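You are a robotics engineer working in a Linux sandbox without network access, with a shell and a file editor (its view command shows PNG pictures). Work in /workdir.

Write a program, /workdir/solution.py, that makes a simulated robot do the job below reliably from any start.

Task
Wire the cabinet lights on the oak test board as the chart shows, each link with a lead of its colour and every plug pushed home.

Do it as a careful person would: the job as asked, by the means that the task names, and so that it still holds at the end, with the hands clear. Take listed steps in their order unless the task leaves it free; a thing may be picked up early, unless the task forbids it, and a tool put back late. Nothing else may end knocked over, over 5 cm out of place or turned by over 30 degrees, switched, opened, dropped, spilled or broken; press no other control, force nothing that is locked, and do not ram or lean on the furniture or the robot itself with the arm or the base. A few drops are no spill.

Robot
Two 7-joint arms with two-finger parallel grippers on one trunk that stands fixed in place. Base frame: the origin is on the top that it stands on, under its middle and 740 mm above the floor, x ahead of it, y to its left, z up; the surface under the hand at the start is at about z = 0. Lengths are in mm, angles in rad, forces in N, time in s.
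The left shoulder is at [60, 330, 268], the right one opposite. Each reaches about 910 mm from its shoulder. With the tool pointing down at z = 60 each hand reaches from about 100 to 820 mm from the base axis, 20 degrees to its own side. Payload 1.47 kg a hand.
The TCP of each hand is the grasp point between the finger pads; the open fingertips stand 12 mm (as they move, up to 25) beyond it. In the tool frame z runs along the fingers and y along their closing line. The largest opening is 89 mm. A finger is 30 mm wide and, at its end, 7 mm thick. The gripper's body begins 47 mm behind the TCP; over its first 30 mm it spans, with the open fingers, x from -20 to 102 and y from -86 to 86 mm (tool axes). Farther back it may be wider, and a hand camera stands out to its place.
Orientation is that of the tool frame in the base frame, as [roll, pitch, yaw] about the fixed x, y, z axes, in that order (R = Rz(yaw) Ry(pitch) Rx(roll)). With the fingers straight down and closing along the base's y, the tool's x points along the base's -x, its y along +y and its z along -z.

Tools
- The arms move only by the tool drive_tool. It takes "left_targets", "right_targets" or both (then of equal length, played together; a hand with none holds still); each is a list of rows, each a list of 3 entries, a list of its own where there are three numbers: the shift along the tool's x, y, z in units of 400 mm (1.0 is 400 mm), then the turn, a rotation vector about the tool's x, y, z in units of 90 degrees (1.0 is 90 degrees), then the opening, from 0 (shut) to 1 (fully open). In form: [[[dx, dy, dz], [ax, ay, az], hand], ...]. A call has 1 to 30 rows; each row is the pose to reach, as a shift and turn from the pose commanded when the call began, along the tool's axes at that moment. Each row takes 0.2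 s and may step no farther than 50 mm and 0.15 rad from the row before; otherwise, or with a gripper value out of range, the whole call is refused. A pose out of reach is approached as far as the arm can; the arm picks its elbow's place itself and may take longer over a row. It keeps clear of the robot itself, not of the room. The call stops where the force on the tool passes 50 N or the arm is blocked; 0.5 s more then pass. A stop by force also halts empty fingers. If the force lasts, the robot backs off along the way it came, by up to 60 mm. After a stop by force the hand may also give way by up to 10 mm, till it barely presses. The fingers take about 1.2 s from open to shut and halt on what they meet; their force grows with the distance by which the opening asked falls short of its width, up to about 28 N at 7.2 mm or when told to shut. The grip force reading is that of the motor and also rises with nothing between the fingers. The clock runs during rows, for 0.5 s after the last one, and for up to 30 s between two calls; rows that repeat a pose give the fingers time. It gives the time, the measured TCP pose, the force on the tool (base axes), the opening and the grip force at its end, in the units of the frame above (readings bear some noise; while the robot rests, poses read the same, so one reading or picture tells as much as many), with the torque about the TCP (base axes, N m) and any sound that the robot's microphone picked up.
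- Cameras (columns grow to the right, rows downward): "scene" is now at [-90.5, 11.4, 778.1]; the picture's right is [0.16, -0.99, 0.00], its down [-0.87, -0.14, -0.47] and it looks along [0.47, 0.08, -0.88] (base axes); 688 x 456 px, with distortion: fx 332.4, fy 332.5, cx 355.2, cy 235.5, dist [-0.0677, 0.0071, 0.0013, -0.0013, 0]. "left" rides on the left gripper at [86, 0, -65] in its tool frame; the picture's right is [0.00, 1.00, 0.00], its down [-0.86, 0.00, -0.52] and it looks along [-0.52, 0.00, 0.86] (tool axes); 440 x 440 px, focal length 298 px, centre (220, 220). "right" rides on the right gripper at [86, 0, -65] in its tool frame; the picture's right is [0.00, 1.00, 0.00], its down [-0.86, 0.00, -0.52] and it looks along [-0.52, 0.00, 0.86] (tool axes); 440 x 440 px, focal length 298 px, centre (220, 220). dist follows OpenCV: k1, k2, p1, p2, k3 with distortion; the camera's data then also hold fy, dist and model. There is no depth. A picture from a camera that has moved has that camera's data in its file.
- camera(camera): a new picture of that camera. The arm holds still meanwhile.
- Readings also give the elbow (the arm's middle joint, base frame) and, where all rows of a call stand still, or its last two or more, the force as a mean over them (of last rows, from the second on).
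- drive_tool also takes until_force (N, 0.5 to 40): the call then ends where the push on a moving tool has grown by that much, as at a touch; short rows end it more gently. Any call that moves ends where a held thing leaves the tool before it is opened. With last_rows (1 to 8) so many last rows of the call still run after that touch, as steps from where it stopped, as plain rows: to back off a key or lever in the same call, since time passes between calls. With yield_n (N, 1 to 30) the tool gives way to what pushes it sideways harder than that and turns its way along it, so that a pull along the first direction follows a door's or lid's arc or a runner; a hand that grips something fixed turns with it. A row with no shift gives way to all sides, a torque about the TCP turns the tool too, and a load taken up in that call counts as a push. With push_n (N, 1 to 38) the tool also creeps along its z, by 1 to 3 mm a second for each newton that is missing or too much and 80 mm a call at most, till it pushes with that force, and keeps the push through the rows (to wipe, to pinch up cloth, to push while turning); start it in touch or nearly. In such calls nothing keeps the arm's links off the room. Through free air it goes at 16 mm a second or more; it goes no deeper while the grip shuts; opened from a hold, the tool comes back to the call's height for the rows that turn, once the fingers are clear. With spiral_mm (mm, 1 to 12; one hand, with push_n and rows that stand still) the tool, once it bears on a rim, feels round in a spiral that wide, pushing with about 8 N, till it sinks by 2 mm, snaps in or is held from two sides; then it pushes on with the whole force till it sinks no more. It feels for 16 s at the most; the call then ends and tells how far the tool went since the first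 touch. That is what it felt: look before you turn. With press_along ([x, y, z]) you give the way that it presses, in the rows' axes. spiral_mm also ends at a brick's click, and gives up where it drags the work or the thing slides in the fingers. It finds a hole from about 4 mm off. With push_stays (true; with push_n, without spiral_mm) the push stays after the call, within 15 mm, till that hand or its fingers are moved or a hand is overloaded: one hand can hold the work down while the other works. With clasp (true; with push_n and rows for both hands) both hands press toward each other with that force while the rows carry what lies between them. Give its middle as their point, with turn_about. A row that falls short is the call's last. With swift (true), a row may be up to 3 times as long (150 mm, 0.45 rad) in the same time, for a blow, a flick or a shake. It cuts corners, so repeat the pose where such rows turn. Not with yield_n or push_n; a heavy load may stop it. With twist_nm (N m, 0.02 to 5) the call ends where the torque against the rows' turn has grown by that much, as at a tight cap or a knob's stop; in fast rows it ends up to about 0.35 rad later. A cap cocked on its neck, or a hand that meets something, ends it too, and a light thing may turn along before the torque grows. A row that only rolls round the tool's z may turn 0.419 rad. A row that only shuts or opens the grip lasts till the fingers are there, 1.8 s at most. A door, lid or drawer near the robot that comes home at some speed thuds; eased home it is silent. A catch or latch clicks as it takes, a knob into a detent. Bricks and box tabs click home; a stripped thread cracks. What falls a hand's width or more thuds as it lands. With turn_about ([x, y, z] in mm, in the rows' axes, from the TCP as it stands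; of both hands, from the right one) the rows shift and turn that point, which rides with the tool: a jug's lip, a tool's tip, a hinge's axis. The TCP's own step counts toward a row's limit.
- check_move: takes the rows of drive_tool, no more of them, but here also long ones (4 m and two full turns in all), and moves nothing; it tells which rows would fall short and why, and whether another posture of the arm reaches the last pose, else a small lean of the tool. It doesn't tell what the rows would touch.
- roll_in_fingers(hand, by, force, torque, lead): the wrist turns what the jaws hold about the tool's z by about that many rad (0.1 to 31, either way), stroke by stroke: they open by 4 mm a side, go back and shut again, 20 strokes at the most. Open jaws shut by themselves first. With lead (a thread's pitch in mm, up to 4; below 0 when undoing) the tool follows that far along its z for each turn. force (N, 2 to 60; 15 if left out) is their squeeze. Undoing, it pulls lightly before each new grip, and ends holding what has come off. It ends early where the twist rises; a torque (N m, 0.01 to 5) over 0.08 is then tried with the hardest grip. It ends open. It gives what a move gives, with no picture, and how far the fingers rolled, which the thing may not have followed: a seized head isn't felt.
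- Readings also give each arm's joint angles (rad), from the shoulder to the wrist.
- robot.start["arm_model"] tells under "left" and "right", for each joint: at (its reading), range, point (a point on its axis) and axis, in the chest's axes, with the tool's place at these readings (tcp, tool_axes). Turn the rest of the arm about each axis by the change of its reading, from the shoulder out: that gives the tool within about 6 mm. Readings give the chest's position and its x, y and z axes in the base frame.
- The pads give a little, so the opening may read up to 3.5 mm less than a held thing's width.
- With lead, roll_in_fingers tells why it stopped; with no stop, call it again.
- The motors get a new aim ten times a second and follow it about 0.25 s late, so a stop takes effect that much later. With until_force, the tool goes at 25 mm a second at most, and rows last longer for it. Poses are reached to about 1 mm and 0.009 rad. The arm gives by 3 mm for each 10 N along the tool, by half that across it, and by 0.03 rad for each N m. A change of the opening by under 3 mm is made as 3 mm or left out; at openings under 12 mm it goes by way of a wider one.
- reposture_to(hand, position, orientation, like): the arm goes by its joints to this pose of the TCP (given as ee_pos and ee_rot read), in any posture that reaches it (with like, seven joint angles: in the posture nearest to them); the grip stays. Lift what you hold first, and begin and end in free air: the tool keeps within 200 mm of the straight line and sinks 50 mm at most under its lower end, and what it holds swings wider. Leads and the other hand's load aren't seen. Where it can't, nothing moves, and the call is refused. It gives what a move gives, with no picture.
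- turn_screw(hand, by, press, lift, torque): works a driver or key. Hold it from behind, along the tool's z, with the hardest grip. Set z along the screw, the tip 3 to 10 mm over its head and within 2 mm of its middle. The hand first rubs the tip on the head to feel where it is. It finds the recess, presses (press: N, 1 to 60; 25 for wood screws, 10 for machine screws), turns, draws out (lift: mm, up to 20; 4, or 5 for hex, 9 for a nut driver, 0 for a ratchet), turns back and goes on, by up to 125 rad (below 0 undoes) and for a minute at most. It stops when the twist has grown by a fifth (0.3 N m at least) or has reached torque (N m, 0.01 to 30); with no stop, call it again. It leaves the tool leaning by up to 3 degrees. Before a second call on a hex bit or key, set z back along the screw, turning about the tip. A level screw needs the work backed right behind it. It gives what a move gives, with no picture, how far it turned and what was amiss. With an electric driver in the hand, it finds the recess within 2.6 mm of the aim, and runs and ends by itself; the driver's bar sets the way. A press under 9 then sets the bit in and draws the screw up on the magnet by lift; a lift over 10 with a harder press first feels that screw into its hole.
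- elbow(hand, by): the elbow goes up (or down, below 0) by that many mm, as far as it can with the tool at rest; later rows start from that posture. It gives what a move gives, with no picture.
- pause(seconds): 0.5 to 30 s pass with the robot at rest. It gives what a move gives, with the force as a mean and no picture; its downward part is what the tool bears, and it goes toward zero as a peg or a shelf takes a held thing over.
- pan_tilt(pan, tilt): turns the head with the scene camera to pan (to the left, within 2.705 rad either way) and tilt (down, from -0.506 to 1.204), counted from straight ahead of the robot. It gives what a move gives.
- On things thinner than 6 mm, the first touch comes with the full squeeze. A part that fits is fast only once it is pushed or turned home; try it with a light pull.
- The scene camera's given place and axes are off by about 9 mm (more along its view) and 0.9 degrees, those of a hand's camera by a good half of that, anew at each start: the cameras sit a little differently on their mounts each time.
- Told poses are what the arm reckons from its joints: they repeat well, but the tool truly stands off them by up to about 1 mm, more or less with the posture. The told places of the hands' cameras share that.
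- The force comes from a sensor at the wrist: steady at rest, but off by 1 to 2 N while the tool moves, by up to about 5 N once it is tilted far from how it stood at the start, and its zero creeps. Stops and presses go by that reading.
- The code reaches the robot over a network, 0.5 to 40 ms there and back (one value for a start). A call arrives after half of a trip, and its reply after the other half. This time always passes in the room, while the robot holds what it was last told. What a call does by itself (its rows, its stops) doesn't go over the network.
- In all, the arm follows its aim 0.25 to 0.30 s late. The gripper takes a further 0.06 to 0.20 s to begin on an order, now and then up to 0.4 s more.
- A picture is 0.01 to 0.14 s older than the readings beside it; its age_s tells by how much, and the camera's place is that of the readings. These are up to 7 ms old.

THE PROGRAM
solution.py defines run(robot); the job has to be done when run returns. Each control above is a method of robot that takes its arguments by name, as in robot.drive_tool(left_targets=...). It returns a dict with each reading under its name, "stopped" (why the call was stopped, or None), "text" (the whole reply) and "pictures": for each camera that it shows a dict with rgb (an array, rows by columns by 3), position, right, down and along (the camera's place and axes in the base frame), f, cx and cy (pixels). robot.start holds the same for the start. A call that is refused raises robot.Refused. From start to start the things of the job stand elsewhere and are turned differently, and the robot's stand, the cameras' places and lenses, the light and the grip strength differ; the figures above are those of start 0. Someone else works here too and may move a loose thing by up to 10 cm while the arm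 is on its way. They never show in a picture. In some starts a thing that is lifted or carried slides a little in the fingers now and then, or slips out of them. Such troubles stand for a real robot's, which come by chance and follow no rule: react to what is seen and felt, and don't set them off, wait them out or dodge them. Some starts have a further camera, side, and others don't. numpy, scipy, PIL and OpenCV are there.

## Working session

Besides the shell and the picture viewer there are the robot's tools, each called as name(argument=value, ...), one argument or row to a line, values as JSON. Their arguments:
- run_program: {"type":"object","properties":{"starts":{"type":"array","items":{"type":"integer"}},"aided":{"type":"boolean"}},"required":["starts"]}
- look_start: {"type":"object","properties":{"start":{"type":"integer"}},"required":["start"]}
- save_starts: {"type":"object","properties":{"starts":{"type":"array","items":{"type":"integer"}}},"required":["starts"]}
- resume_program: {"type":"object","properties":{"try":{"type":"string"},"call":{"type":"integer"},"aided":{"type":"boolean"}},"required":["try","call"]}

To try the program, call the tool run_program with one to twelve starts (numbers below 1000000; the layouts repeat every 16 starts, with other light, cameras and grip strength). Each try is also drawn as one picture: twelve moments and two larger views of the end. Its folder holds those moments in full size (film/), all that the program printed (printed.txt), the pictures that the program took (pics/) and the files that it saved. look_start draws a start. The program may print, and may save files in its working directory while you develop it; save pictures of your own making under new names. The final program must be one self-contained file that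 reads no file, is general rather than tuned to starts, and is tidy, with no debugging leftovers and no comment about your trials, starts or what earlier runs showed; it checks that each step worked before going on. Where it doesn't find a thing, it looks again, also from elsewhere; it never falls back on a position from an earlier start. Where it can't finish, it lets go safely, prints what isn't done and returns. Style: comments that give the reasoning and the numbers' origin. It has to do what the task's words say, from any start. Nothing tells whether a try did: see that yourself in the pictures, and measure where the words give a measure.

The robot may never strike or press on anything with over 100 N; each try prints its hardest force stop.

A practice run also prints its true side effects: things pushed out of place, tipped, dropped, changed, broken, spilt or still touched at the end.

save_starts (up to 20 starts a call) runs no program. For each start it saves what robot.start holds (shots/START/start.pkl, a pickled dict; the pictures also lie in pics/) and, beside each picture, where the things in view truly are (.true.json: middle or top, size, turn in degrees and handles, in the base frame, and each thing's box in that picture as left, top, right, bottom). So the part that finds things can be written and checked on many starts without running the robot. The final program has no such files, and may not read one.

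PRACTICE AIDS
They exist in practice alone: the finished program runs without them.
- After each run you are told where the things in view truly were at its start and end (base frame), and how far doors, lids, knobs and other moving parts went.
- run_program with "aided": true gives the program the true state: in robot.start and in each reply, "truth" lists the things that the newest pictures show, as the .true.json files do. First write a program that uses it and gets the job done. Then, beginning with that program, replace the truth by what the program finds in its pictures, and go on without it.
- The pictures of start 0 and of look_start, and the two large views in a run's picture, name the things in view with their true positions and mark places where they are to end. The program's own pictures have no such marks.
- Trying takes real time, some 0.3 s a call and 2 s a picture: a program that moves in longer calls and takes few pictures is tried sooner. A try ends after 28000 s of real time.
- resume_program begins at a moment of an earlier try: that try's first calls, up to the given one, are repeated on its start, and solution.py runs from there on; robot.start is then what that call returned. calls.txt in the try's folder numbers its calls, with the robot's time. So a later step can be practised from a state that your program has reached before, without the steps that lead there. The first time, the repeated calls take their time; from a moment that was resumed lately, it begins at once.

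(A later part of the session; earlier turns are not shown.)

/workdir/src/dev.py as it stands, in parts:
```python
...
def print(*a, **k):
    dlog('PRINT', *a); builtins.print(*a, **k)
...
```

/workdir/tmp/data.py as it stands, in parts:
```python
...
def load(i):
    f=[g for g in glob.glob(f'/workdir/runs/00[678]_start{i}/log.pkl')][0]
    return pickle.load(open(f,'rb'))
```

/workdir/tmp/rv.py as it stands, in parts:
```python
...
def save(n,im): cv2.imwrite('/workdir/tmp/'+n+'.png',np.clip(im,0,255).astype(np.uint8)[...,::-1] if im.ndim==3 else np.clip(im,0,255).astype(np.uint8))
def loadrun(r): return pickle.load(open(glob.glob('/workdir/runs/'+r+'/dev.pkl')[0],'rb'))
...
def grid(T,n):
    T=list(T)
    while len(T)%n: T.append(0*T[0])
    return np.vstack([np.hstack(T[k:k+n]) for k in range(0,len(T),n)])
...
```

```bash
cd /workdir; cat src/p6_job.py; cat src/dev.py; cat src/e6.py
```

```text
# ---------------------------------------------------------------------------
# The job
# ---------------------------------------------------------------------------

HOVER_Z = 115.0       # the TCP's height for a close look: the fingers hide nothing near the plug
CARRY_Z = 80.0        # the fingertips clear the plugs that are in by 12 mm
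SURVEY_Z, SURVEY_TILT = 340.0, 0.2        # a picture then spans 560 by 400 mm of the table
HANDS_APART = 320.0   # two grippers side by side take 172 mm, and one may be turned or draw a plug aside
OVER_CORD = 4.7       # fingertips this high pass over a cord and still reach below a plug's axis
PLUG_WIDTHS = 9.5, 14.0                   # what the opening reads on a 13 mm body: the pads give
# Joint angles with the elbow up. A hand sees the sockets only with its camera
# at the back, near an end of its last joint's range; it works with the camera
# in front, in the middle of that range.
CAMERA_BACK = (1.0, -0.5, -0.7, 2.2, -0.4, 1.5, -2.6)
CAMERA_FRONT = (0.3, -0.8, 0.0, 2.4, 0.0, 1.4, 0.3)


class Job:
    def __init__(self, robot):
        self.arms = Arms(robot)
        self.hands = self.arms.hands
        self.board, self.ends, self.views = None, [], []
        self.failed_grips = []

    @property
    def plugged(self):
        return [end.socket for end in self.ends if end.socket]

    # -- Looking ------------------------------------------------------------

    def look_from(self, places, axes):
        """A picture from each hand, the left one at the first place."""
        for hand in self.hands:
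            hand.asked = Hand.WIDEST
        self.arms.travel({hand: [(np.array(place), axes)] * 2 for hand, place in zip(self.hands, places)})
        if min(hand.opening for hand in self.hands) < Hand.WIDEST - 3:
            self.arms.set_fingers(self.hands, Hand.WIDEST)
        return [hand.look() for hand in self.hands]

    def calibrate(self):
        """Fit both cameras' mounts, with light wood behind the black fingers."""
        for x, y in ((260.0, 330.0), (230.0, 220.0), (280.0, 400.0)):
            poses = {hand: (np.array([x, hand.side * y, 250.0]), tool_axes(np.pi, 0.3)) for hand in self.hands}
            for hand in self.hands:
                if hand.joints[6] > 0:
                    hand.take_posture(*poses[hand], CAMERA_BACK)
            self.arms.travel({hand: [pose] for hand, pose in poses.items()})
            shots = {hand: [] for hand in self.hands}
            for opening in (27.0, 53.0, Hand.WIDEST):
                self.arms.set_fingers(self.hands, opening)
                for hand in self.hands:
                    shots[hand].append((hand.picture(), hand.opening))
            if min([hand.calibrate(shots[hand]) for hand in self.hands]) > 0.7:
                return

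    def locate_board(self):
        """Find the board from high up, then let each hand sight its sockets from near."""
        views = []
        for x, y, spread in ((383, 0, 230), (420, 0, 160), (330, 120, 170), (330, -120, 170)):
            views += self.look_from([(x, y + spread, 320.0), (x, y - spread, 320.0)], tool_axes(np.pi, 0.3))
            board = find_board(views)
            if board and self.sight_sockets(board):
                return
        raise Setback("the board wasn't found")

    def sight_sockets(self, board):
        stops = [self.look_from([at_height(board.point(-45.0, v), 95.0) for v in pair],
                                tool_axes(board.yaw + np.pi, -0.3))
                 for pair in ((20.0, -350.0), (175.0, -173.0), (336.0, -40.0))]
        for hand, views in zip(self.hands, zip(*stops)):
            hand.board = board
            for reach in (9.0, 3.0):
                sightings = [(name, find_socket(view, hand.board, name, reach))
                             for view in views for name in SOCKET_V
                             if abs(SOCKET_V[name] - board.uv(view.place)[1]) < 95]
                sightings = [(name, place) for name, place in sightings if place is not None]
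                if len(sightings) < 3:
                    return False
                hand.board, miss = fit_board(hand.board, sightings)
            if np.median(miss) > 1.5:
                return False
        left, right = (hand.board for hand in self.hands)
        self.board = Board((left.origin + right.origin) / 2, (left.yaw + right.yaw) / 2)
        return True

    def straighten(self, hand, place, axes):
        """Take an arm to a pose by its joints, if its elbow or wrist has wandered off.

        Straight moves would swing such an elbow far out, and a wall may be there.
        """
        if (np.abs(hand.joints - CAMERA_FRONT)[[2, 4, 6]] > (0.55, 0.8, 1.5)).any():
            if hand.place[2] < 170.0:         # on this way the tool may sink by 50 mm
                hand.travel((at_height(hand.place[:2], 170.0), hand.axes))
            hand.take_posture(place, axes, CAMERA_FRONT)

    def survey(self):
        """Look over the table, and from further places while a plug or socket isn't seen."""
        self.views, axes = [], tool_axes(0.0, SURVEY_TILT)
        for u, v, spread in ((-156, -10, 225), (-156, 130, 250), (-156, -100, 250), (-120, 0, 165)):
            places = [at_height(self.board.point(u, v + hand.side * spread), SURVEY_Z) for hand in self.hands]
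            for hand, place in sorted(zip(self.hands, places), key=lambda p: p[0].side * p[0].place[1]):
                self.straighten(hand, place, axes)
            self.views += [paint(view, self.board) for view in self.look_from(places, axes)]
            all_seen = self.check_sockets()
            found = {colour: distinct([plug for view in self.views
                                       for plug in find_plugs(view, self.board, colour)])
                     for colour in COLOURS}
            wanted = {colour: sum(c == colour and name not in self.plugged
                                  for name, c in SOCKET_COLOUR.items()) for colour in COLOURS}
            if all_seen and all(sum(plug.score > 0.6 for plug in found[c]) >= wanted[c] for c in COLOURS):
                break
        for colour in COLOURS:
            if len(found[colour]) < wanted[colour]:
                raise Setback(f"a {colour} plug wasn't found")
        for colour in COLOURS:
            ends = [end for end in self.ends if end.colour == colour]
            if ends:
                follow(self.views, ends, found[colour][:wanted[colour] + 2])
            else:
                self.ends += pair_up(self.views, found[colour][:wanted[colour]])

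    def check_sockets(self):
        """Strike off plugs that have left their sockets. Gives whether all were in view."""
        filled = {end: socket_filled(self.views, self.board, end.socket) for end in self.ends if end.socket}
        for end, seen in filled.items():
            if seen is False:
                print(f"The plug has come out of {end.socket}.")
                end.socket = None
        return None not in filled.values()

    def hover(self, hand, xy, inner):
        """Bring a hand over a place. It will work as far in as inner, so the other makes way."""
        hand.asked = BODY_OPENING
        idle = self.hands[hand is self.hands[0]]
        aside = idle.place
        aside[1] = idle.side * max(idle.side * aside[1], HANDS_APART - min(inner, hand.side * xy[1]))
        u, v = self.board.uv(xy)
        # 80 mm from the modules, the camera looks down their fronts.
        pose = at_height(self.board.point(min(u - 15.0, -80.0), v), HOVER_Z), tool_axes(self.board.yaw)
        self.arms.travel({hand: [pose] * 2, idle: [(aside, idle.axes)]})

    def look_closely(self, hand, end):
        """Place an end's plug anew from near. Gives the picture."""
        view = paint(hand.look(), self.board)
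        plug = fit_plug(view, end.colour, end.plug.xy, end.plug.yaw + np.linspace(-0.3, 0.3, 5))
        if plug.score < 0.5:
            raise Setback("the plug isn't where it was")
        end.plug = plug
        return view

    # -- Taking hold --------------------------------------------------------

    def hindrance(self, views, end, grip, margin=1.0):
        if blocked(self.board, self.ends, grip) or lies_by_plug(self.ends, end, grip):
            return np.inf
        failures = sum(np.linalg.norm(grip.xy - xy) < 8 for xy in self.failed_grips)
        return clutter(views, self.board, self.ends, end, grip, margin) + 300 * failures

    def proper_grips(self, views, end):
        """The grips from which an end's plug can be pushed home, with what speaks against each."""
        grips = {}
        for along, askew in itertools.product((GRIP_AT, GRIP_AT - 3, GRIP_AT - 6), (0, 0.2, -0.2, 0.4, -0.4)):
            grip = body_grip(end.plug, along, askew)
            grips[grip] = (np.inf if grip.backwards
                           else self.hindrance(views, end, grip) + 15 * (GRIP_AT - along) + 300 * abs(askew))
        return grips

    def best_in_reach(self, hand, grips):
        """Of grips with their costs, the cheapest that a hand can make from where it hovers."""
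        for grip in sorted(grips, key=grips.get)[:6]:
            if grips[grip] < np.inf and hand.reaches(*[(at_height(grip.xy, z), tool_axes(grip.hand_yaw))
                                                       for z in (CARRY_Z, FINGER_REACH)]):
                return grip
        return None

    def come_down(self, hand, grip):
        """Set the fingertips down lightly. Gives how high over the table they stand."""
        axes = tool_axes(grip.hand_yaw)
        hand.asked = grip.opening
        hand.travel((at_height(grip.xy, CARRY_Z + 10), axes), (at_height(grip.xy, FINGER_REACH + 21), axes), step=30.0)
        heights = np.r_[np.arange(18.0, 5.0, -3), np.arange(4.5, -4.1, -1.2)]
        hand.feel([(at_height(grip.xy, FINGER_REACH + z), axes) for z in heights], 3.0)
        return hand.place[2] - FINGER_REACH

    def take_plug(self, hand, end, grip):
        """Shut the fingers on a plug's body. Gives the TCP's height over its axis.

        With a cord under a fingertip or caught beside the plug, they take it
        by its upper part instead, just over the cord.
        """
        height = self.come_down(hand, grip)
        if height < 2.0:
            hand.set_fingers(0.0)
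            if hand.opening < PLUG_WIDTHS[1]:
                return self.require_plug(hand)
            hand.set_fingers(grip.opening)
        if height < OVER_CORD + 1.0:
            hand.travel((at_height(hand.place[:2], FINGER_REACH + OVER_CORD), hand.axes))
            hand.set_fingers(0.0)
            if hand.opening < PLUG_WIDTHS[1]:
                return self.require_plug(hand) - 1.0      # it may lie on the cord
        end.pinned = True
        raise Setback("something lies over the plug")

    def require_plug(self, hand):
        if hand.opening < PLUG_WIDTHS[0]:
            raise Setback("the fingers have no plug between them")
        return hand.place[2] - BODY_RADIUS

    def let_go(self, hand, opening=BODY_OPENING):
        hand.set_fingers(opening)
        hand.travel((at_height(hand.place[:2], HOVER_Z), hand.axes), step=25.0)

    # -- Making room --------------------------------------------------------

    def slack(self, end, grip, xy):
        """How much cord is to spare towards the other end, with this grip at a place."""
        rest = CORD_LENGTH + SLEEVE_END + grip.along
        return rest - np.linalg.norm(xy - end.other.plug.point(-SLEEVE_END)) - 2 * SOCKET_Z

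    def free_spot(self, hand, end, grip):
        """A free patch of the table near the hand, for the plug in it."""
        yaw = self.board.yaw if not grip.backwards else grip.yaw - np.sign(grip.yaw) * np.pi / 2
        spots = [Plug(end.colour, self.board.point(u, self.board.uv(hand.place)[1] + dv), yaw)
                 for u in (-70.0, -90.0, -115.0, -140.0, -170.0, -200.0) for dv in np.arange(-90.0, 91, 15)]

        def cost(spot):
            crowd = min(self.hindrance(self.views, end, body_grip(spot), 7.0), 2000)
            taut = max(-self.slack(end, grip, spot.point(grip.along)), 0)
            return crowd + 20 * taut + 0.7 * np.linalg.norm(spot.xy - hand.place[:2])

        return min(spots, key=cost)

    def lay_down(self, hand, end, grip, spot, z):
        """Carry the plug in the hand to a spot at the height z, and lay it there."""
        xy, axes = spot.point(grip.along), tool_axes(spot.yaw + np.pi * grip.backwards)
        end.plug = spot
        hand.travel((at_height(hand.place[:2], z), hand.axes), (at_height(xy, z), axes),
                    (at_height(xy, FINGER_REACH + 12), axes), step=15.0)
        hand.feel([(at_height(xy, FINGER_REACH + h), axes) for h in np.arange(10.0, -0.1, -2)], 3.0)
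        self.let_go(hand, grip.opening)

    def pull_clear(self, hand, end, views):
        """Draw a plug out from where it can't be gripped, by its tail or its cord."""
        plug = end.plug
        grips = [body_grip(plug, along) for along in (-18.0, -23.0)] + cord_grips(plug, end.cord)
        grip = self.best_in_reach(hand, {grip: 3 * self.hindrance(views, end, grip) - 0.5 * grip.along
                                         for grip in grips})
        if grip is None:
            raise Setback("there is no room to take the lead anywhere")
        self.failed_grips.append(grip.xy)
        rigid = grip.along > -SLEEVE_END - FINGER_HALF + 3
        if self.come_down(hand, grip) > (OVER_CORD + 1.0 if rigid else 2.0):
            raise Setback("the fingers came down on something")
        hand.set_fingers(0.0)
        if hand.opening < 1.5 or hand.opening > (PLUG_WIDTHS[1] if rigid else 2 * CORD_RADIUS + 0.5):
            raise Setback("the fingers haven't the lead alone")
        back = -heading(grip.yaw)[0]
        pulls = np.arange(10.0, 40.0 if rigid else 70.0 + 15 * min(end.setbacks, 3), 5)
        pulls = [pull for pull in pulls if self.slack(end, grip, grip.xy + pull * back) > 0
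                 and not blocked(self.board, self.ends, Grip(grip.xy + pull * back, grip.yaw, grip.opening, 0))]
        shift = max(pulls, default=0.0) * back
        start, axes = hand.place, hand.axes
        hand.travel((start + [0, 0, 5.0], axes), (start + np.r_[shift, 5.0], axes), step=8.0)
        plug.xy, end.pinned = plug.xy + shift, False
        if rigid:
            self.lay_down(hand, end, grip, self.free_spot(hand, end, grip), FINGER_REACH + 21)
        else:
            self.let_go(hand, grip.opening)

    # -- Plugging in --------------------------------------------------------

    def move_plug(self, end, socket, spot):
        """Take an end's plug to its socket, or to a spot on the table if one is given."""
        place = spot.xy if spot else self.board.socket(socket)
        hand = self.hands[int(place[1] + end.plug.xy[1] < 0)]
        self.hover(hand, end.plug.xy, hand.side * place[1])
        views = [self.look_closely(hand, end)] + self.views
        grip = None if end.pinned else self.best_in_reach(hand, self.proper_grips(views, end))
        if grip is None:
            self.pull_clear(hand, end, views)
            return
        over_axis = self.take_plug(hand, end, grip)
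        if spot:
            end.parked = True
            self.lay_down(hand, end, grip, spot, FINGER_REACH + 21)
            return
        self.carry(hand, end, socket, grip, over_axis)
        if not self.push_home(hand, socket, grip):
            self.draw_back(hand, socket)
            self.lay_down(hand, end, grip, self.free_spot(hand, end, grip), CARRY_Z)
            raise Setback("the plug didn't snap in")
        end.socket = socket
        end.plug = Plug(end.colour, self.board.point(-BODY_HALF, SOCKET_V[socket]), self.board.yaw)
        self.let_go(hand)

    def carry(self, hand, end, socket, grip, over_axis):
        """Bring the pin 8 mm before its socket, by a low way in front of the plugs that are in."""
        board, v = hand.board, SOCKET_V[socket]
        axes = tool_axes(board.yaw)
        touch = grip.along - BODY_HALF - PIN_LENGTH[end.colour]
        u, v_here = board.uv(hand.place)
        try:
            hand.travel((at_height(hand.place[:2], CARRY_Z), hand.axes),
                        (at_height(board.point(min(u, -70.0), v_here + np.clip(v - v_here, -20, 20)), CARRY_Z), hand.axes),
                        (at_height(board.point(-70.0, v), CARRY_Z), axes),
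                        (at_height(board.point(touch - 8, v), SOCKET_Z + over_axis), axes), step=20.0)
        finally:
            end.plug = Plug(end.colour, hand.place[:2], board.yaw)
        self.require_plug(hand)

    def push_home(self, hand, socket, grip):
        """Feel the pin to the module, find the hole and push. Gives whether it snapped in."""
        board, v = hand.board, SOCKET_V[socket]
        axes, z = tool_axes(board.yaw), hand.place[2]
        seated, home = self.arms.seated, grip.along - BODY_HALF
        hand.feel([(at_height(board.point(u, v), z), axes)
                   for u in np.arange(board.uv(hand.place)[0] + 1.2, home + 2, 1.2)], 3.0)
        hand.push(25.0, spiral_mm=5.0)
        if self.arms.seated <= seated and board.uv(hand.place)[0] > home - 8:
            hand.push(35.0)       # the pin is in its hole, but stiff
        return self.arms.seated > seated

    def draw_back(self, hand, socket):
        axes = tool_axes(hand.board.yaw)
        xy = hand.place[:2] - 25 * hand.board.into
        hand.travel((at_height(xy, hand.place[2]), hand.axes), step=5.0)
        hand.travel((at_height(hand.board.point(-75.0, SOCKET_V[socket]), CARRY_Z), axes), step=20.0)

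    # -- The whole ----------------------------------------------------------

    def work(self):
        self.calibrate()
        self.locate_board()
        for _ in range(26):
            self.survey()
            if len(self.plugged) == len(SOCKET_V):
                return
            hindered = {end: min(min(self.proper_grips(self.views, end).values()) / 800 + end.pinned, 0.6)
                        for end in self.ends if not end.socket}
            end, socket, spot = next_move(self.board, self.ends, hindered)
            try:
                self.move_plug(end, socket, spot)
            except Setback as setback:
                print(f"{socket}: {setback}")
                end.setbacks += 1
                for hand in self.hands:
                    if hand.place[2] < HOVER_Z - 5:
                        self.let_go(hand, max(BODY_OPENING, hand.opening + 6))


def run(robot):
    Job(robot).work()


# ======================= development harness (not in the final) =======================
import pickle, time, builtins, traceback
_LOG = open('dev.txt', 'w')
_V = []
_S = {'truth': None, 'job': None, 't0': time.time()}
def dlog(*a):
    j = _S['job']
    _LOG.write('[%5.0f] ' % (j.arms.readings['t'] if j else 0) + ' '.join(str(x) for x in a) + '\n'); _LOG.flush()
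def _r(x, n=1): return np.round(np.asarray(x, float), n).tolist()
class _Spy:
    def __init__(s, robot): s._r = robot; s.n = 0
    def __getattr__(s, k): return getattr(s._r, k)
    def camera(s, **kw):
        r = s._r.camera(**kw); s.n += 1; _S['truth'] = r.get('truth'); return r
    def reposture_to(s, **kw):
        r = s._r.reposture_to(**kw); s.n += 1
        dlog('REPOSTURE', kw['hand'], _r(r[kw['hand'] + '_joint angles']), r['stopped'])
        return r
    def check_move(s, **kw):
        r = s._r.check_move(**kw); s.n += 1
        if 'every row' not in r['text']: dlog('  check', r['text'][:300])
        return r
    def drive_tool(s, **kw):
        r = s._r.drive_tool(**kw); s.n += 1
        hs = [h for h in ('left', 'right') if h + '_targets' in kw]
        extra = [l[:200] for l in r['text'].split('\n') if l and not l.startswith(('left', 'right', 'chest', 'head', 't:', 'stopped'))]
        opts = {k: v for k, v in kw.items() if 'targets' not in k}
        dlog('  #%d' % s.n, len(kw[hs[0] + '_targets']), opts or '', *['%s %s F%s op%.1f' % (h[0], _r(r[h + '_ee_pos']), _r(r[h + '_force']), r[h + '_opening']) for h in hs], 'el', [int(r[h + '_elbow'][1]) for h in hs], (r['stopped'] or '').split('; the commanded')[0].replace('the force on the tool changed by as much as was asked', 'touch'), extra or '')
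        return r
def _wrap(cls, name, before=None, after=None):
    f = getattr(cls, name) if cls else globals()[name]
    def g(*a, **k):
        if before: before(*a, **k)
        r = f(*a, **k)
        if after: after(r, *a, **k)
        return r
    if cls: setattr(cls, name, g)
    else: globals()[name] = g
def _keep(view, hand):
    _V.append(dict(rgb=view.rgb.astype(np.uint8), place=view.place, axes=view.axes, lens=view.lens, free=view.free > 0, truth=_S['truth'],
                   hand=hand.name, tcp=hand.place, R=hand.axes, opening=hand.opening, t=hand.arms.readings['t'], call=hand.arms.robot.n))
    dlog('  view', len(_V) - 1, hand.name, _r(hand.joints))
_wrap(Hand, 'look', after=_keep)
_STATES = []
def _nm(j, e): return '%s%d' % (e.colour[0], j.ends.index(e))
def _survey(r, j):
    _STATES.append(dict(t=j.arms.readings['t'], views=list(range(len(_V) - len(j.views), len(_V))), board=(j.board.origin, j.board.yaw),
                        ends=[dict(colour=e.colour, xy=e.plug.xy.copy(), yaw=e.plug.yaw, score=e.plug.score, socket=e.socket, other=j.ends.index(e.other), cord=e.cord) for e in j.ends]))
    dlog('SURVEY', len(_STATES) - 1, ' '.join('%s(%d,%d,%d|%.2f)' % (_nm(j, e), *e.plug.xy, np.degrees(e.plug.yaw), e.plug.score) for e in j.ends if not e.socket))
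_wrap(Job, 'survey', after=_survey)
_wrap(Job, 'move_plug', before=lambda j, e, s, p: dlog('MOVE', _nm(j, e), '->', 'PARK' if p else s, 'call', j.arms.robot.n))
_wrap(Job, 'look_closely', after=lambda r, j, h, e, *a: dlog('CLOSE', _r(e.plug.xy), _r(np.degrees(e.plug.yaw)), '%.2f' % e.plug.score, 'hindrance', min(999, j.hindrance([r] + j.views, e, body_grip(e.plug)))))
_wrap(Job, 'come_down', after=lambda r, j, h, g: dlog('DOWN', h.name, _r(g.xy), _r(np.degrees(g.yaw)), 'along', g.along, 'open %.0f' % g.opening, 'height %.1f' % r))
_wrap(Job, 'take_plug', after=lambda r, j, h, *a: dlog('TOOK over %.1f opening %.1f' % (r, h.opening)))
_wrap(Job, 'lay_down', after=lambda r, j, h, e, *a: dlog('LAID', _r(e.plug.xy)))
_wrap(Hand, 'reaches', after=lambda r, h, *a: r or dlog('UNREACHABLE', h.name, _r(a[-1][0]), _r(np.degrees(np.arctan2(-a[-1][1][1, 0], -a[-1][1][0, 0])))))
_wrap(Job, 'pull_clear', before=lambda j, *a, **k: dlog('PULL CLEAR'))
_wrap(Job, 'sight_sockets', after=lambda r, j, b: dlog('BOARD', r, _r(b.origin), [(_r(h.board.origin), _r(np.degrees(h.board.yaw), 2)) for h in j.hands if h.board]))
_wrap(Job, 'push_home', after=lambda r, j, h, s, g: dlog('PUSHED', r, h.name, 'du %.1f dv %.1f z %.1f' % (h.board.uv(h.place)[0] - g.along + BODY_HALF, h.board.uv(h.place)[1] - SOCKET_V[s], h.place[2])))
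_wrap(Hand, 'calibrate', after=lambda r, h, s: dlog('CAL', h.name, _r(r, 2), _r(h.mount[0], 3)))
def _held(tag):
    def f(*a, **k):
        j = _S['job']; h = [x for x in a if isinstance(x, Hand)][0]
        if h.opening < 8: return
        h.look()
        for t in _S['truth'] or []:
            if 'plug' in t['name'] and np.linalg.norm(t['centre'] - h.place) < 34:
                d = h.axes.T @ (t['centre'] - h.place)
                dlog('HELD', tag, t['name'], 'fwd %.1f side %.1f down %.1f' % (-d[0], d[1], d[2]), 'yaw', t['yaw'] + 90, 'tilt', t['tilt'])
    return f
if DEV_HELD:
    _wrap(Job, 'carry', before=_held('grasp'), after=_held('carried'))
def print(*a, **k):
    dlog('PRINT', *a); builtins.print(*a, **k)
_init = Job.__init__
def _init2(j, robot): _init(j, robot); _S['job'] = j
Job.__init__ = _init2
_run = run
def run(robot):
    try: _run(_Spy(robot))
    except Exception: dlog(traceback.format_exc()); builtins.print(traceback.format_exc()[-600:])
    j = _S['job']
    builtins.print('plugged', len(j.plugged), 'surveys', len(_STATES), 't %.0f real %.0f' % (j.arms.readings['t'], time.time() - _S['t0']))
    pickle.dump(dict(views=_V, states=_STATES), open('dev.pkl', 'wb'))

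def _work(self):
    self.calibrate(); self.locate_board(); self.survey()
    leads = [e for e in self.ends if self.ends.index(e) < self.ends.index(e.other)]
    groups = []
    for a, b in itertools.combinations(leads, 2):
        d = distance_to_course(a.cord, b.cord)
        if d.min() < 6:
            p = a.cord[d < 6]; c = (p.min(0) + p.max(0)) / 2
            hand = self.hands[int(c[1] < 0)]
            idle = self.hands[hand is self.hands[0]]
            aside = idle.place; aside[1] = idle.side * max(idle.side * aside[1], HANDS_APART + 90 - hand.side * c[1])
            first = len(_V)
            for dx, dy, tilt in ((30, -90, 0), (30, 90, 0), (-50, 0, 0), (90, 0, -0.2)):
                hand.asked = 89.0
                try: self.arms.travel({hand: [(np.array([c[0] + dx, c[1] + dy, 170.]), tool_axes(0, tilt))] * 2, idle: [(aside, idle.axes)]})
                except Setback as s: print(s)
                hand.look()
            groups.append((self.ends.index(a), self.ends.index(b), list(range(first, len(_V)))))
            self.look_from([at_height(self.board.point(-156, -10 + h.side * 225), SURVEY_Z) for h in self.hands], tool_axes(0, SURVEY_TILT))
    _STATES[0]['groups'] = groups
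Job.work = _work
```

```bash
cd /workdir; cat tmp/rv.py tmp/lg.sh tmp/all16.py tmp/vw.py; ls runs | tr '\n' ' '; ls tmp | tr '\n' ' '
```

```text
import pickle,glob,sys
for f in sorted(glob.glob('/workdir/src/p[1-4]_*.py')): exec(open(f).read())
def save(n,im): cv2.imwrite('/workdir/tmp/'+n+'.png',np.clip(im,0,255).astype(np.uint8)[...,::-1] if im.ndim==3 else np.clip(im,0,255).astype(np.uint8))
def loadrun(r): return pickle.load(open(glob.glob('/workdir/runs/'+r+'/dev.pkl')[0],'rb'))
def mkview(d):
    v=View(d['rgb'],d['place'],d['axes'],d['lens']); v.free=d['free'].astype(np.float32); v.d=d; return v
def ortho(D,k,y0=None,y1=None,step=1.3,draw=True):
    S=D['states'][k]; b=Board(*S['board']); V=[mkview(D['views'][j]) for j in S['views']]
    if y0 is None: y0,y1=b.origin[1]+480,b.origin[1]-480
    x0=b.origin[0]+40
    X,Y=np.meshgrid(np.arange(x0,x0-360,-step),np.arange(y0,y1,-step),indexing='ij'); P=at_height(np.stack([X,Y],-1),4.)
    im=np.zeros(P.shape,np.float32); near=np.full(X.shape,np.inf)
    for v in V:
        a,f=v.look_up(P); d=np.linalg.norm(P-v.place,axis=-1); m=f&(d<near); im[m]=a[m]; near[m]=d[m]
    px=lambda q:np.c_[(y0-q[:,1])/step,(x0-q[:,0])/step].round().astype(np.int32)
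    if draw:
        for i,e in enumerate(S['ends']):
            if e['other']>i: cv2.polylines(im,[px(e['cord'])],False,[(0,255,255),(255,0,255),(255,255,255)][i%3],1)
            if not e['socket']: cv2.putText(im,str(i),tuple(map(int,px(e['xy'][None])[0]+[7,0])),0,0.45,(0,0,255),1)
    cv2.putText(im,'%d t%d'%(k,S['t']),(5,im.shape[0]-8),0,0.6,(0,0,255),2)
    return im
def grid(T,n):
    T=list(T)
    while len(T)%n: T.append(0*T[0])
    return np.vstack([np.hstack(T[k:k+n]) for k in range(0,len(T),n)])
if __name__=='__main__':
    D=loadrun(sys.argv[1]); ks=eval(sys.argv[2]); yy=eval(sys.argv[3]) if len(sys.argv)>3 else (None,None)
    T=[ortho(D,k,*yy,draw=len(sys.argv)<5) for k in ks]
    save('a',grid(T,max(1,min(len(T),1600//T[0].shape[1]))))
#!/bin/sh
# lg.sh run t0 t1 [all]
awk -F'[][]' -v a=$2 -v b=$3 '$2+0>=a && $2+0<=b' /workdir/runs/$1/dev.txt | if [ -n "$4" ]; then grep -v ' view '; else grep -v '^\[ *[0-9]*\]   '; fi | cut -c1-${W:-190}
exec(open('/workdir/tmp/vw.py').read())
import sys
T=[]
step=1.25
for i in eval(sys.argv[1]):
    b=BD[i]; V=[getview(i,j) for j in (7,8)]
    y0=b.origin[1]+480; y1=b.origin[1]-480; x0=b.origin[0]+20
    X,Y=np.meshgrid(np.arange(x0,x0-310,-step),np.arange(y0,y1,-step),indexing='ij'); P=at_height(np.stack([X,Y],-1),4.)
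    im=np.zeros(P.shape,np.float32); near=np.full(X.shape,np.inf)
    for v in V:
        a,f=v.look_up(P); d=np.linalg.norm(P-v.place,axis=-1); m=f&(d<near); im[m]=a[m]; near[m]=d[m]
    for n,v in SOCKET_V.items():
        c={'yellow':(255,255,0),'red':(255,0,0),'black':(0,0,0)}[SOCKET_COLOUR[n]]
        cv2.circle(im,(int((480-v)/step),12),5,c,-1); cv2.circle(im,(int((480-v)/step),12),6,(255,255,255),1)
    cv2.putText(im,str(i),(5,im.shape[0]-8),0,0.8,(0,0,255),2)
    T.append(im)
save('a',np.vstack([np.hstack(T[k:k+2]) for k in range(0,len(T),2)]))
import pickle,glob
for f in sorted(glob.glob('/workdir/src/p[1-4]_*.py')): exec(open(f).read())
VS=pickle.load(open('/workdir/tmp/views.pkl','rb'))
def getview(i,j):
    d=VS[i,j]; v=View(d['rgb'],d['place'],d['axes'],d['lens']); v.free=d['free'].astype(np.float32); v.truth=d['truth']; return v
def save(n,im): cv2.imwrite('/workdir/tmp/'+n+'.png',np.clip(im,0,255).astype(np.uint8)[...,::-1] if im.ndim==3 else np.clip(im,0,255).astype(np.uint8))
BD={i:Board(*b) for i,b in pickle.load(open('/workdir/tmp/boards.pkl','rb')).items()}
def pv(i,j): return paint(getview(i,j),BD[i])
def tintimg(v):
    t=v.tints
    return 255*np.clip(t['red'][...,None]*[1,0,0]+t['yellow'][...,None]*[1,1,0]+t['black'][...,None]*[0,0.6,1],0,1)
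import json
def truepairs(i):
    T=[]
    for f in glob.glob(f'/workdir/shots/{i}/**/*.true.json',recursive=True):
        d=json.load(open(f)); T.append(d if isinstance(d,list) else d.get('things',d))
    T+=[getview(i,j).truth for j in (7,8) if getview(i,j).truth]
    out=[]
    for d in T:
        for k,t in enumerate(d):
            if 'lead' in t['name'] and k+2<len(d) and d[k+1]['name']==d[k+2]['name']==t['name'].replace('lead','plug'):
                out.append((t['name'].split()[0],np.array(d[k+1]['centre'][:2]),np.array(d[k+2]['centre'][:2])))
    return out
def rightpairs(TP,P,pr):
    for c,a,b in TP:
        if c!=P[0].colour: continue
        ia,ib=[int(np.argmin([np.hypot(*(p.xy-q)) for p in P])) for q in (a,b)]
        if (ia,ib) not in pr and (ib,ia) not in pr: return False
    return True
002_start0 003_start0 004_start0 005_start0 006_start0 006_start13 007_start1 007_start2 007_start3 007_start4 007_start5 007_start6 007_start7 008_start10 008_start11 008_start12 008_start14 008_start15 008_start8 008_start9 009_start0 009_start6 010_start1 010_start2 010_start3 010_start4 010_start5 010_start7 010_start8 010_start9 011_start5 012_start1 012_start10 012_start11 012_start14 012_start15 012_start3 012_start5 012_start7 013_start7 014_start0 014_start1 014_start10 014_start12 014_start13 014_start15 014_start2 014_start3 014_start4 014_start5 014_start7 014_start8 a.png all16.py b.png boards.pkl cal1.py cal2.py data.py dev_keep.py fing.py g.py he_left.npy he_right.npy lg.sh mk.py rv.py sc0.png sc1.png sc2.png sc3.png src_v1 t2.py t3.py t4.py t5.py t6.py t7.py t8.py t9.py v.py views.pkl vw.py 
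```

View /workdir/start0/pics/000_scene.png

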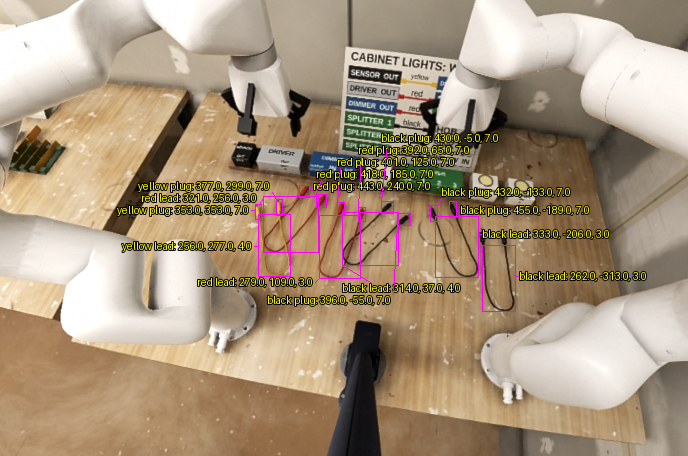

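```bash
cd /workdir; python3 tmp/all16.py 'range(0,8)'; cp tmp/a.png tmp/b.png; python3 tmp/all16.py 'range(8,16)'; for s in 0 1 2 3 4 5 7 8 10 12 13 15; do python3 - <<E
import pickle
D=pickle.load(open('runs/014_start$s/dev.pkl','rb'))
print($s,D['states'][0]['groups'],[e['colour'][0] for e in D['states'][0]['ends']])
E
done
```

```text
0 [(0, 3, [10, 11, 12, 13]), (2, 7, [16, 17, 18, 19])] ['y', 'y', 'r', 'r', 'r', 'r', 'b', 'b', 'b', 'b', 'b', 'b']
1 [(6, 8, [10, 11, 12, 13])] ['y', 'y', 'r', 'r', 'r', 'r', 'b', 'b', 'b', 'b', 'b', 'b']
2 [(0, 3, [10, 11, 12, 13]), (2, 3, [16, 17, 18, 19])] ['y', 'y', 'r', 'r', 'r', 'r', 'b', 'b', 'b', 'b', 'b', 'b']
3 [(6, 8, [10, 11, 12, 13])] ['y', 'y', 'r', 'r', 'r', 'r', 'b', 'b', 'b', 'b', 'b', 'b']
4 [(2, 4, [10, 11, 12, 13])] ['y', 'y', 'r', 'r', 'r', 'r', 'b', 'b', 'b', 'b', 'b', 'b']
5 [(0, 4, [10, 11, 12, 13]), (7, 10, [16, 17, 18, 19])] ['y', 'y', 'r', 'r', 'r', 'r', 'b', 'b', 'b', 'b', 'b', 'b']
7 [(6, 8, [10, 11, 12, 13])] ['y', 'y', 'r', 'r', 'r', 'r', 'b', 'b', 'b', 'b', 'b', 'b']
8 [(2, 9, [10, 11, 12, 13]), (8, 9, [16, 17, 18, 19])] ['y', 'y', 'r', 'r', 'r', 'r', 'b', 'b', 'b', 'b', 'b', 'b']
10 [(7, 9, [10, 11, 12, 13])] ['y', 'y', 'r', 'r', 'r', 'r', 'b', 'b', 'b', 'b', 'b', 'b']
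12 [(2, 3, [10, 11, 12, 13]), (6, 7, [16, 17, 18, 19]), (6, 8, [22, 23, 24, 25]), (7, 8, [28, 29, 30, 31])] ['y', 'y', 'r', 'r', 'r', 'r', 'b', 'b', 'b', 'b', 'b', 'b']
13 [(2, 4, [10, 11, 12, 13])] ['y', 'y', 'r', 'r', 'r', 'r', 'b', 'b', 'b', 'b', 'b', 'b']
15 [(2, 4, [10, 11, 12, 13]), (7, 9, [16, 17, 18, 19])] ['y', 'y', 'r', 'r', 'r', 'r', 'b', 'b', 'b', 'b', 'b', 'b']
```

View /workdir/tmp/b.png

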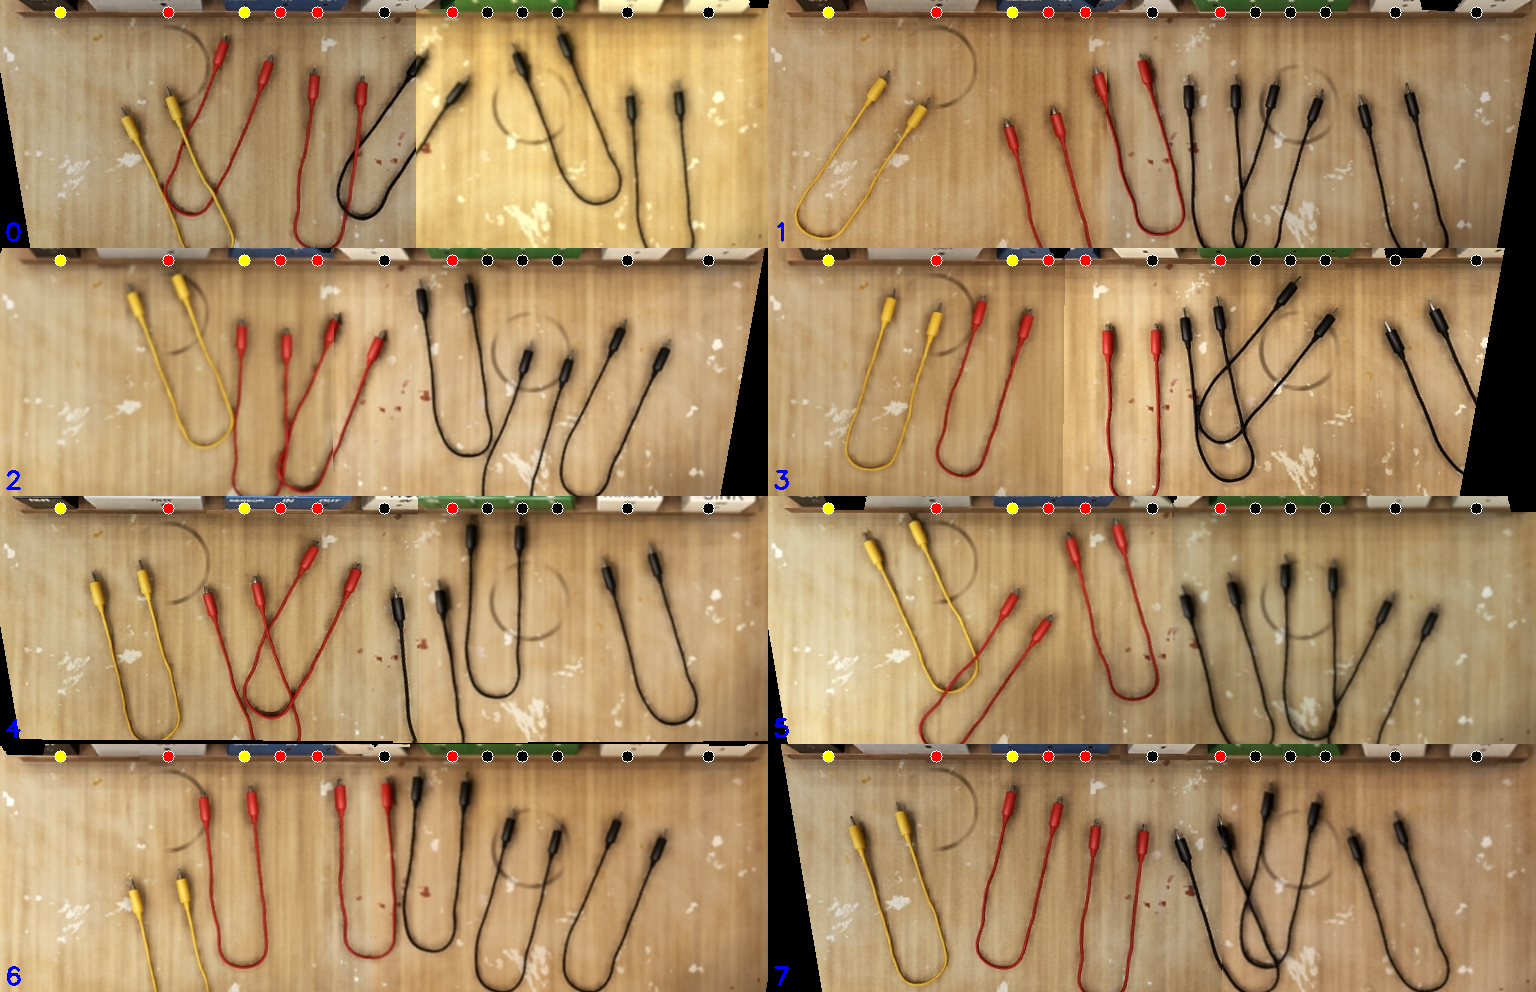

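View /workdir/tmp/a.png

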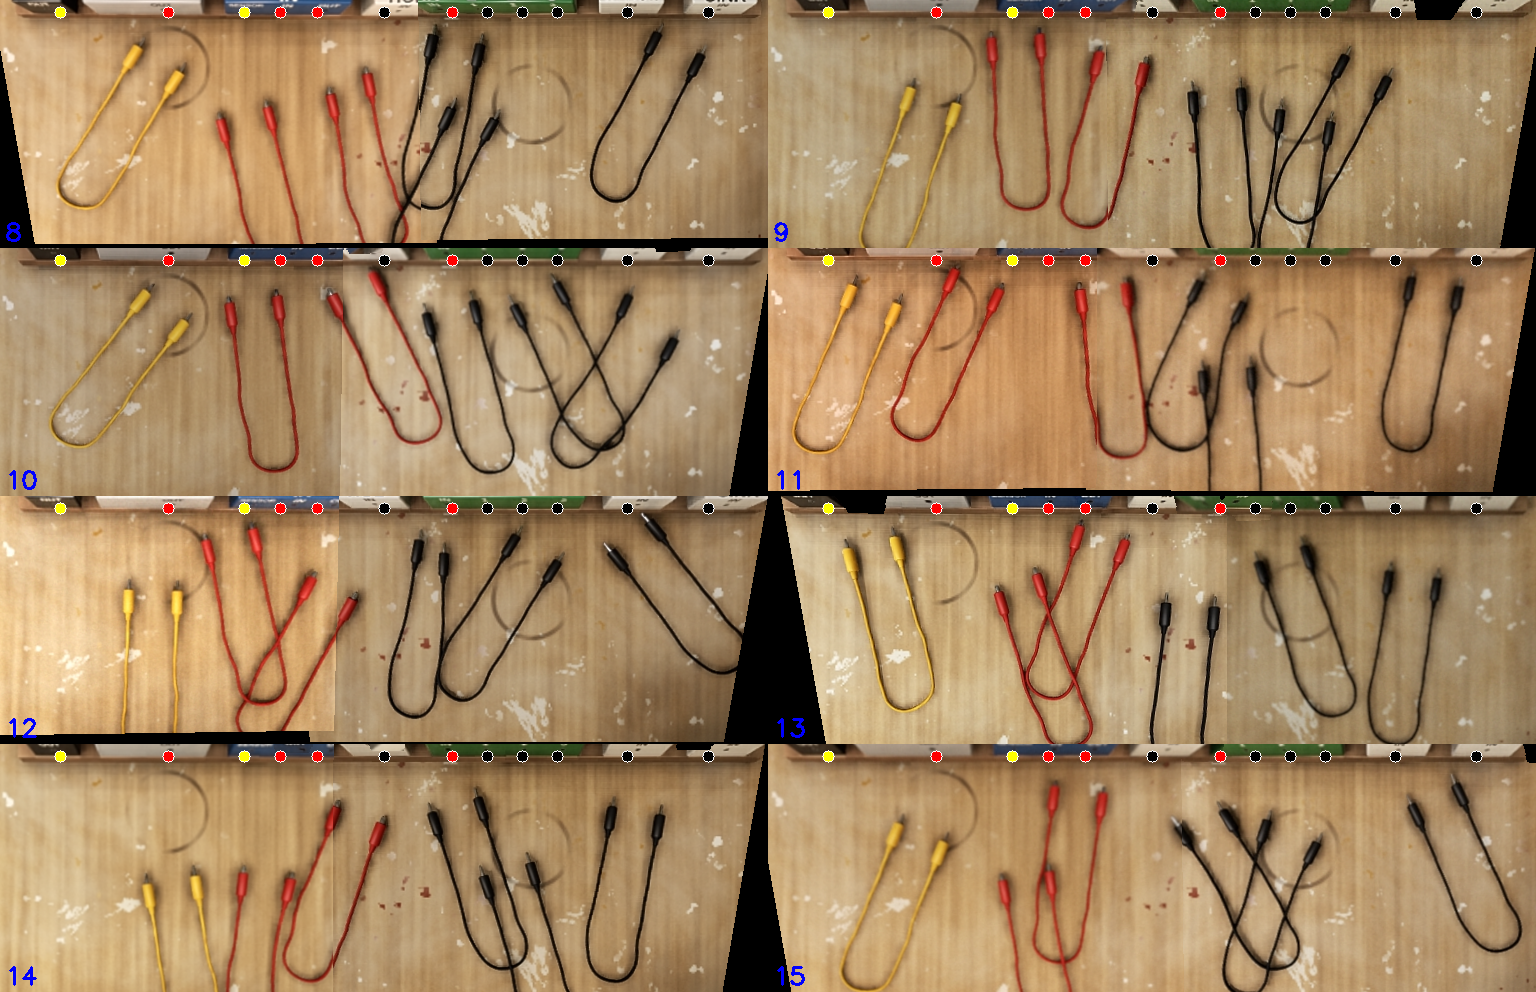

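```bash
cd /workdir; cat > tmp/h1.py <<'E'
exec(open('/workdir/tmp/rv.py').read().split("if __name__")[0])
T=[]
for s,g in ((1,0),(7,0),(15,1),(3,0)):
    D=loadrun('014_start%d'%s); S=D['states'][0]; a,b,ks=S['groups'][g]
    for k in ks: T.append(cv2.resize(D['views'][k]['rgb'],None,fx=0.9,fy=0.9,interpolation=cv2.INTER_AREA))
save('b',grid(T,4))
E
python3 tmp/h1.py; python3 tmp/rv.py 012_start1 'range(0,20)' '(50,-450)' nodraw; tmp/lg.sh 012_start1 0 1000 | grep -E 'MOVE|SURVEY|PRINT|PULL' | cut -c1-60 | head -70
```

```text
[   29] SURVEY 0 y0(398,279,-33|1.14) y1(364,229,-33|1.11) r
[   29] MOVE r4 -> DIMMER IN call 28
[   53] SURVEY 1 y0(398,279,-33|1.15) y1(364,229,-33|1.11) r
[   53] MOVE r3 -> DIMMER OUT call 42
[   78] SURVEY 2 y0(398,279,-33|1.13) y1(364,229,-33|1.09) r
[   78] MOVE r5 -> DRIVER OUT call 56
[  103] SURVEY 3 y0(398,279,-33|1.15) y1(365,229,-33|1.08) r
[  103] MOVE y0 -> SENSOR OUT call 70
[  129] SURVEY 4 y1(363,227,-34|1.08) r2(422,-60,0|1.20) b6(
[  129] MOVE b7 -> SINK IN call 84
[  156] SURVEY 5 y1(363,227,-34|1.09) r2(422,-60,0|1.21) b6(
[  156] MOVE y1 -> DIMMER SENSOR call 100
[  185] SURVEY 6 r2(422,-60,0|1.21) b6(389,-110,1|1.30) b8(3
[  185] MOVE r2 -> PARK call 116
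[  205] SURVEY 7 r2(442,-26,0|1.22) b6(389,-110,2|1.30) b8(3
[  205] MOVE b6 -> HOB IN call 129
[  229] SURVEY 8 r2(443,-26,0|1.23) b8(387,-211,-27|1.21) b9
[  229] MOVE b10 -> PARK call 143
[  253] SURVEY 9 r2(443,-26,0|1.24) b8(386,-211,-27|1.19) b9
[  253] MOVE b9 -> WINDOW IN call 158
[  280] SURVEY 10 r2(443,-26,0|1.24) b8(417,-185,20|0.98) b1
[  280] MOVE b10 -> SPLITTER 2 call 174
[  303] SURVEY 11 r2(443,-26,0|1.23) b8(417,-185,21|0.96) b1
[  303] MOVE r2 -> SPLITTER IN call 188
[  344] SURVEY 12 b8(416,-185,21|0.96) b11(359,-202,-172|0.7
[  344] MOVE b8 -> SPLITTER 3 call 204
[  352] PRINT SPLITTER 3: something lies over the plug
[  357] SURVEY 13 b8(419,-185,25|0.98) b11(353,-205,-168|0.7
[  357] MOVE b8 -> SPLITTER 3 call 214
[  360] PULL CLEAR
[  379] SURVEY 14 b8(380,-250,-2|1.00) b11(322,-243,168|0.65
[  379] MOVE b8 -> SPLITTER 3 call 232
[  388] PRINT SPLITTER 3: something lies over the plug
[  400] SURVEY 15 b8(385,-247,0|1.00) b11(331,-245,176|0.52)
[  400] MOVE b11 -> SPLITTER 1 call 251
[  407] PRINT SPLITTER 1: a hand didn't arrive (out of reach
[  414] SURVEY 16 b8(385,-247,0|1.01) b11(392,-263,-27|0.99)
[  414] MOVE b11 -> SPLITTER 1 call 261
[  418] PULL CLEAR
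[  440] SURVEY 17 b8(378,-198,3|0.99) b11(325,-197,176|0.64)
[  440] MOVE b8 -> SPLITTER 3 call 281
[  446] PULL CLEAR
[  466] SURVEY 18 b8(364,-259,-4|0.95) b11(316,-251,167|0.66
[  466] MOVE b8 -> SPLITTER 3 call 299
[  475] PRINT SPLITTER 3: something lies over the plug
[  481] SURVEY 19 b8(363,-257,-180|0.89) b11(317,-249,167|0.
[  481] MOVE b11 -> SPLITTER 1 call 312
[  487] PRINT SPLITTER 1: a hand didn't arrive (out of reach
[  494] SURVEY 20 b8(367,-256,-4|0.90) b11(318,-250,167|0.68
[  494] MOVE b11 -> SPLITTER 1 call 323
[  500] PRINT SPLITTER 1: a hand didn't arrive (out of reach
[  507] SURVEY 21 b8(367,-256,-4|0.91) b11(319,-250,167|0.69
[  507] MOVE b8 -> SPLITTER 3 call 334
[  514] PULL CLEAR
[  523] PRINT SPLITTER 3: a hand didn't arrive (out of reach
[  530] SURVEY 22 b8(325,-282,-8|1.01) b11(277,-272,162|0.48
[  530] MOVE b8 -> SPLITTER 3 call 350
[  536] PRINT SPLITTER 3: a hand didn't arrive (out of reach
[  543] SURVEY 23 b8(325,-282,-7|1.02) b11(278,-272,162|0.61
[  543] MOVE b8 -> SPLITTER 3 call 361
[  550] PRINT SPLITTER 3: a hand didn't arrive (out of reach
[  556] SURVEY 24 b8(325,-282,-8|1.03) b11(278,-272,163|0.70
[  556] MOVE b11 -> SPLITTER 1 call 372
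[  564] PRINT SPLITTER 1: a hand didn't arrive (out of reach
[  571] SURVEY 25 b8(325,-282,-8|1.03) b11(278,-272,162|0.67
[  571] MOVE b11 -> SPLITTER 1 call 383
[  578] PRINT SPLITTER 1: a hand didn't arrive (out of reach
```

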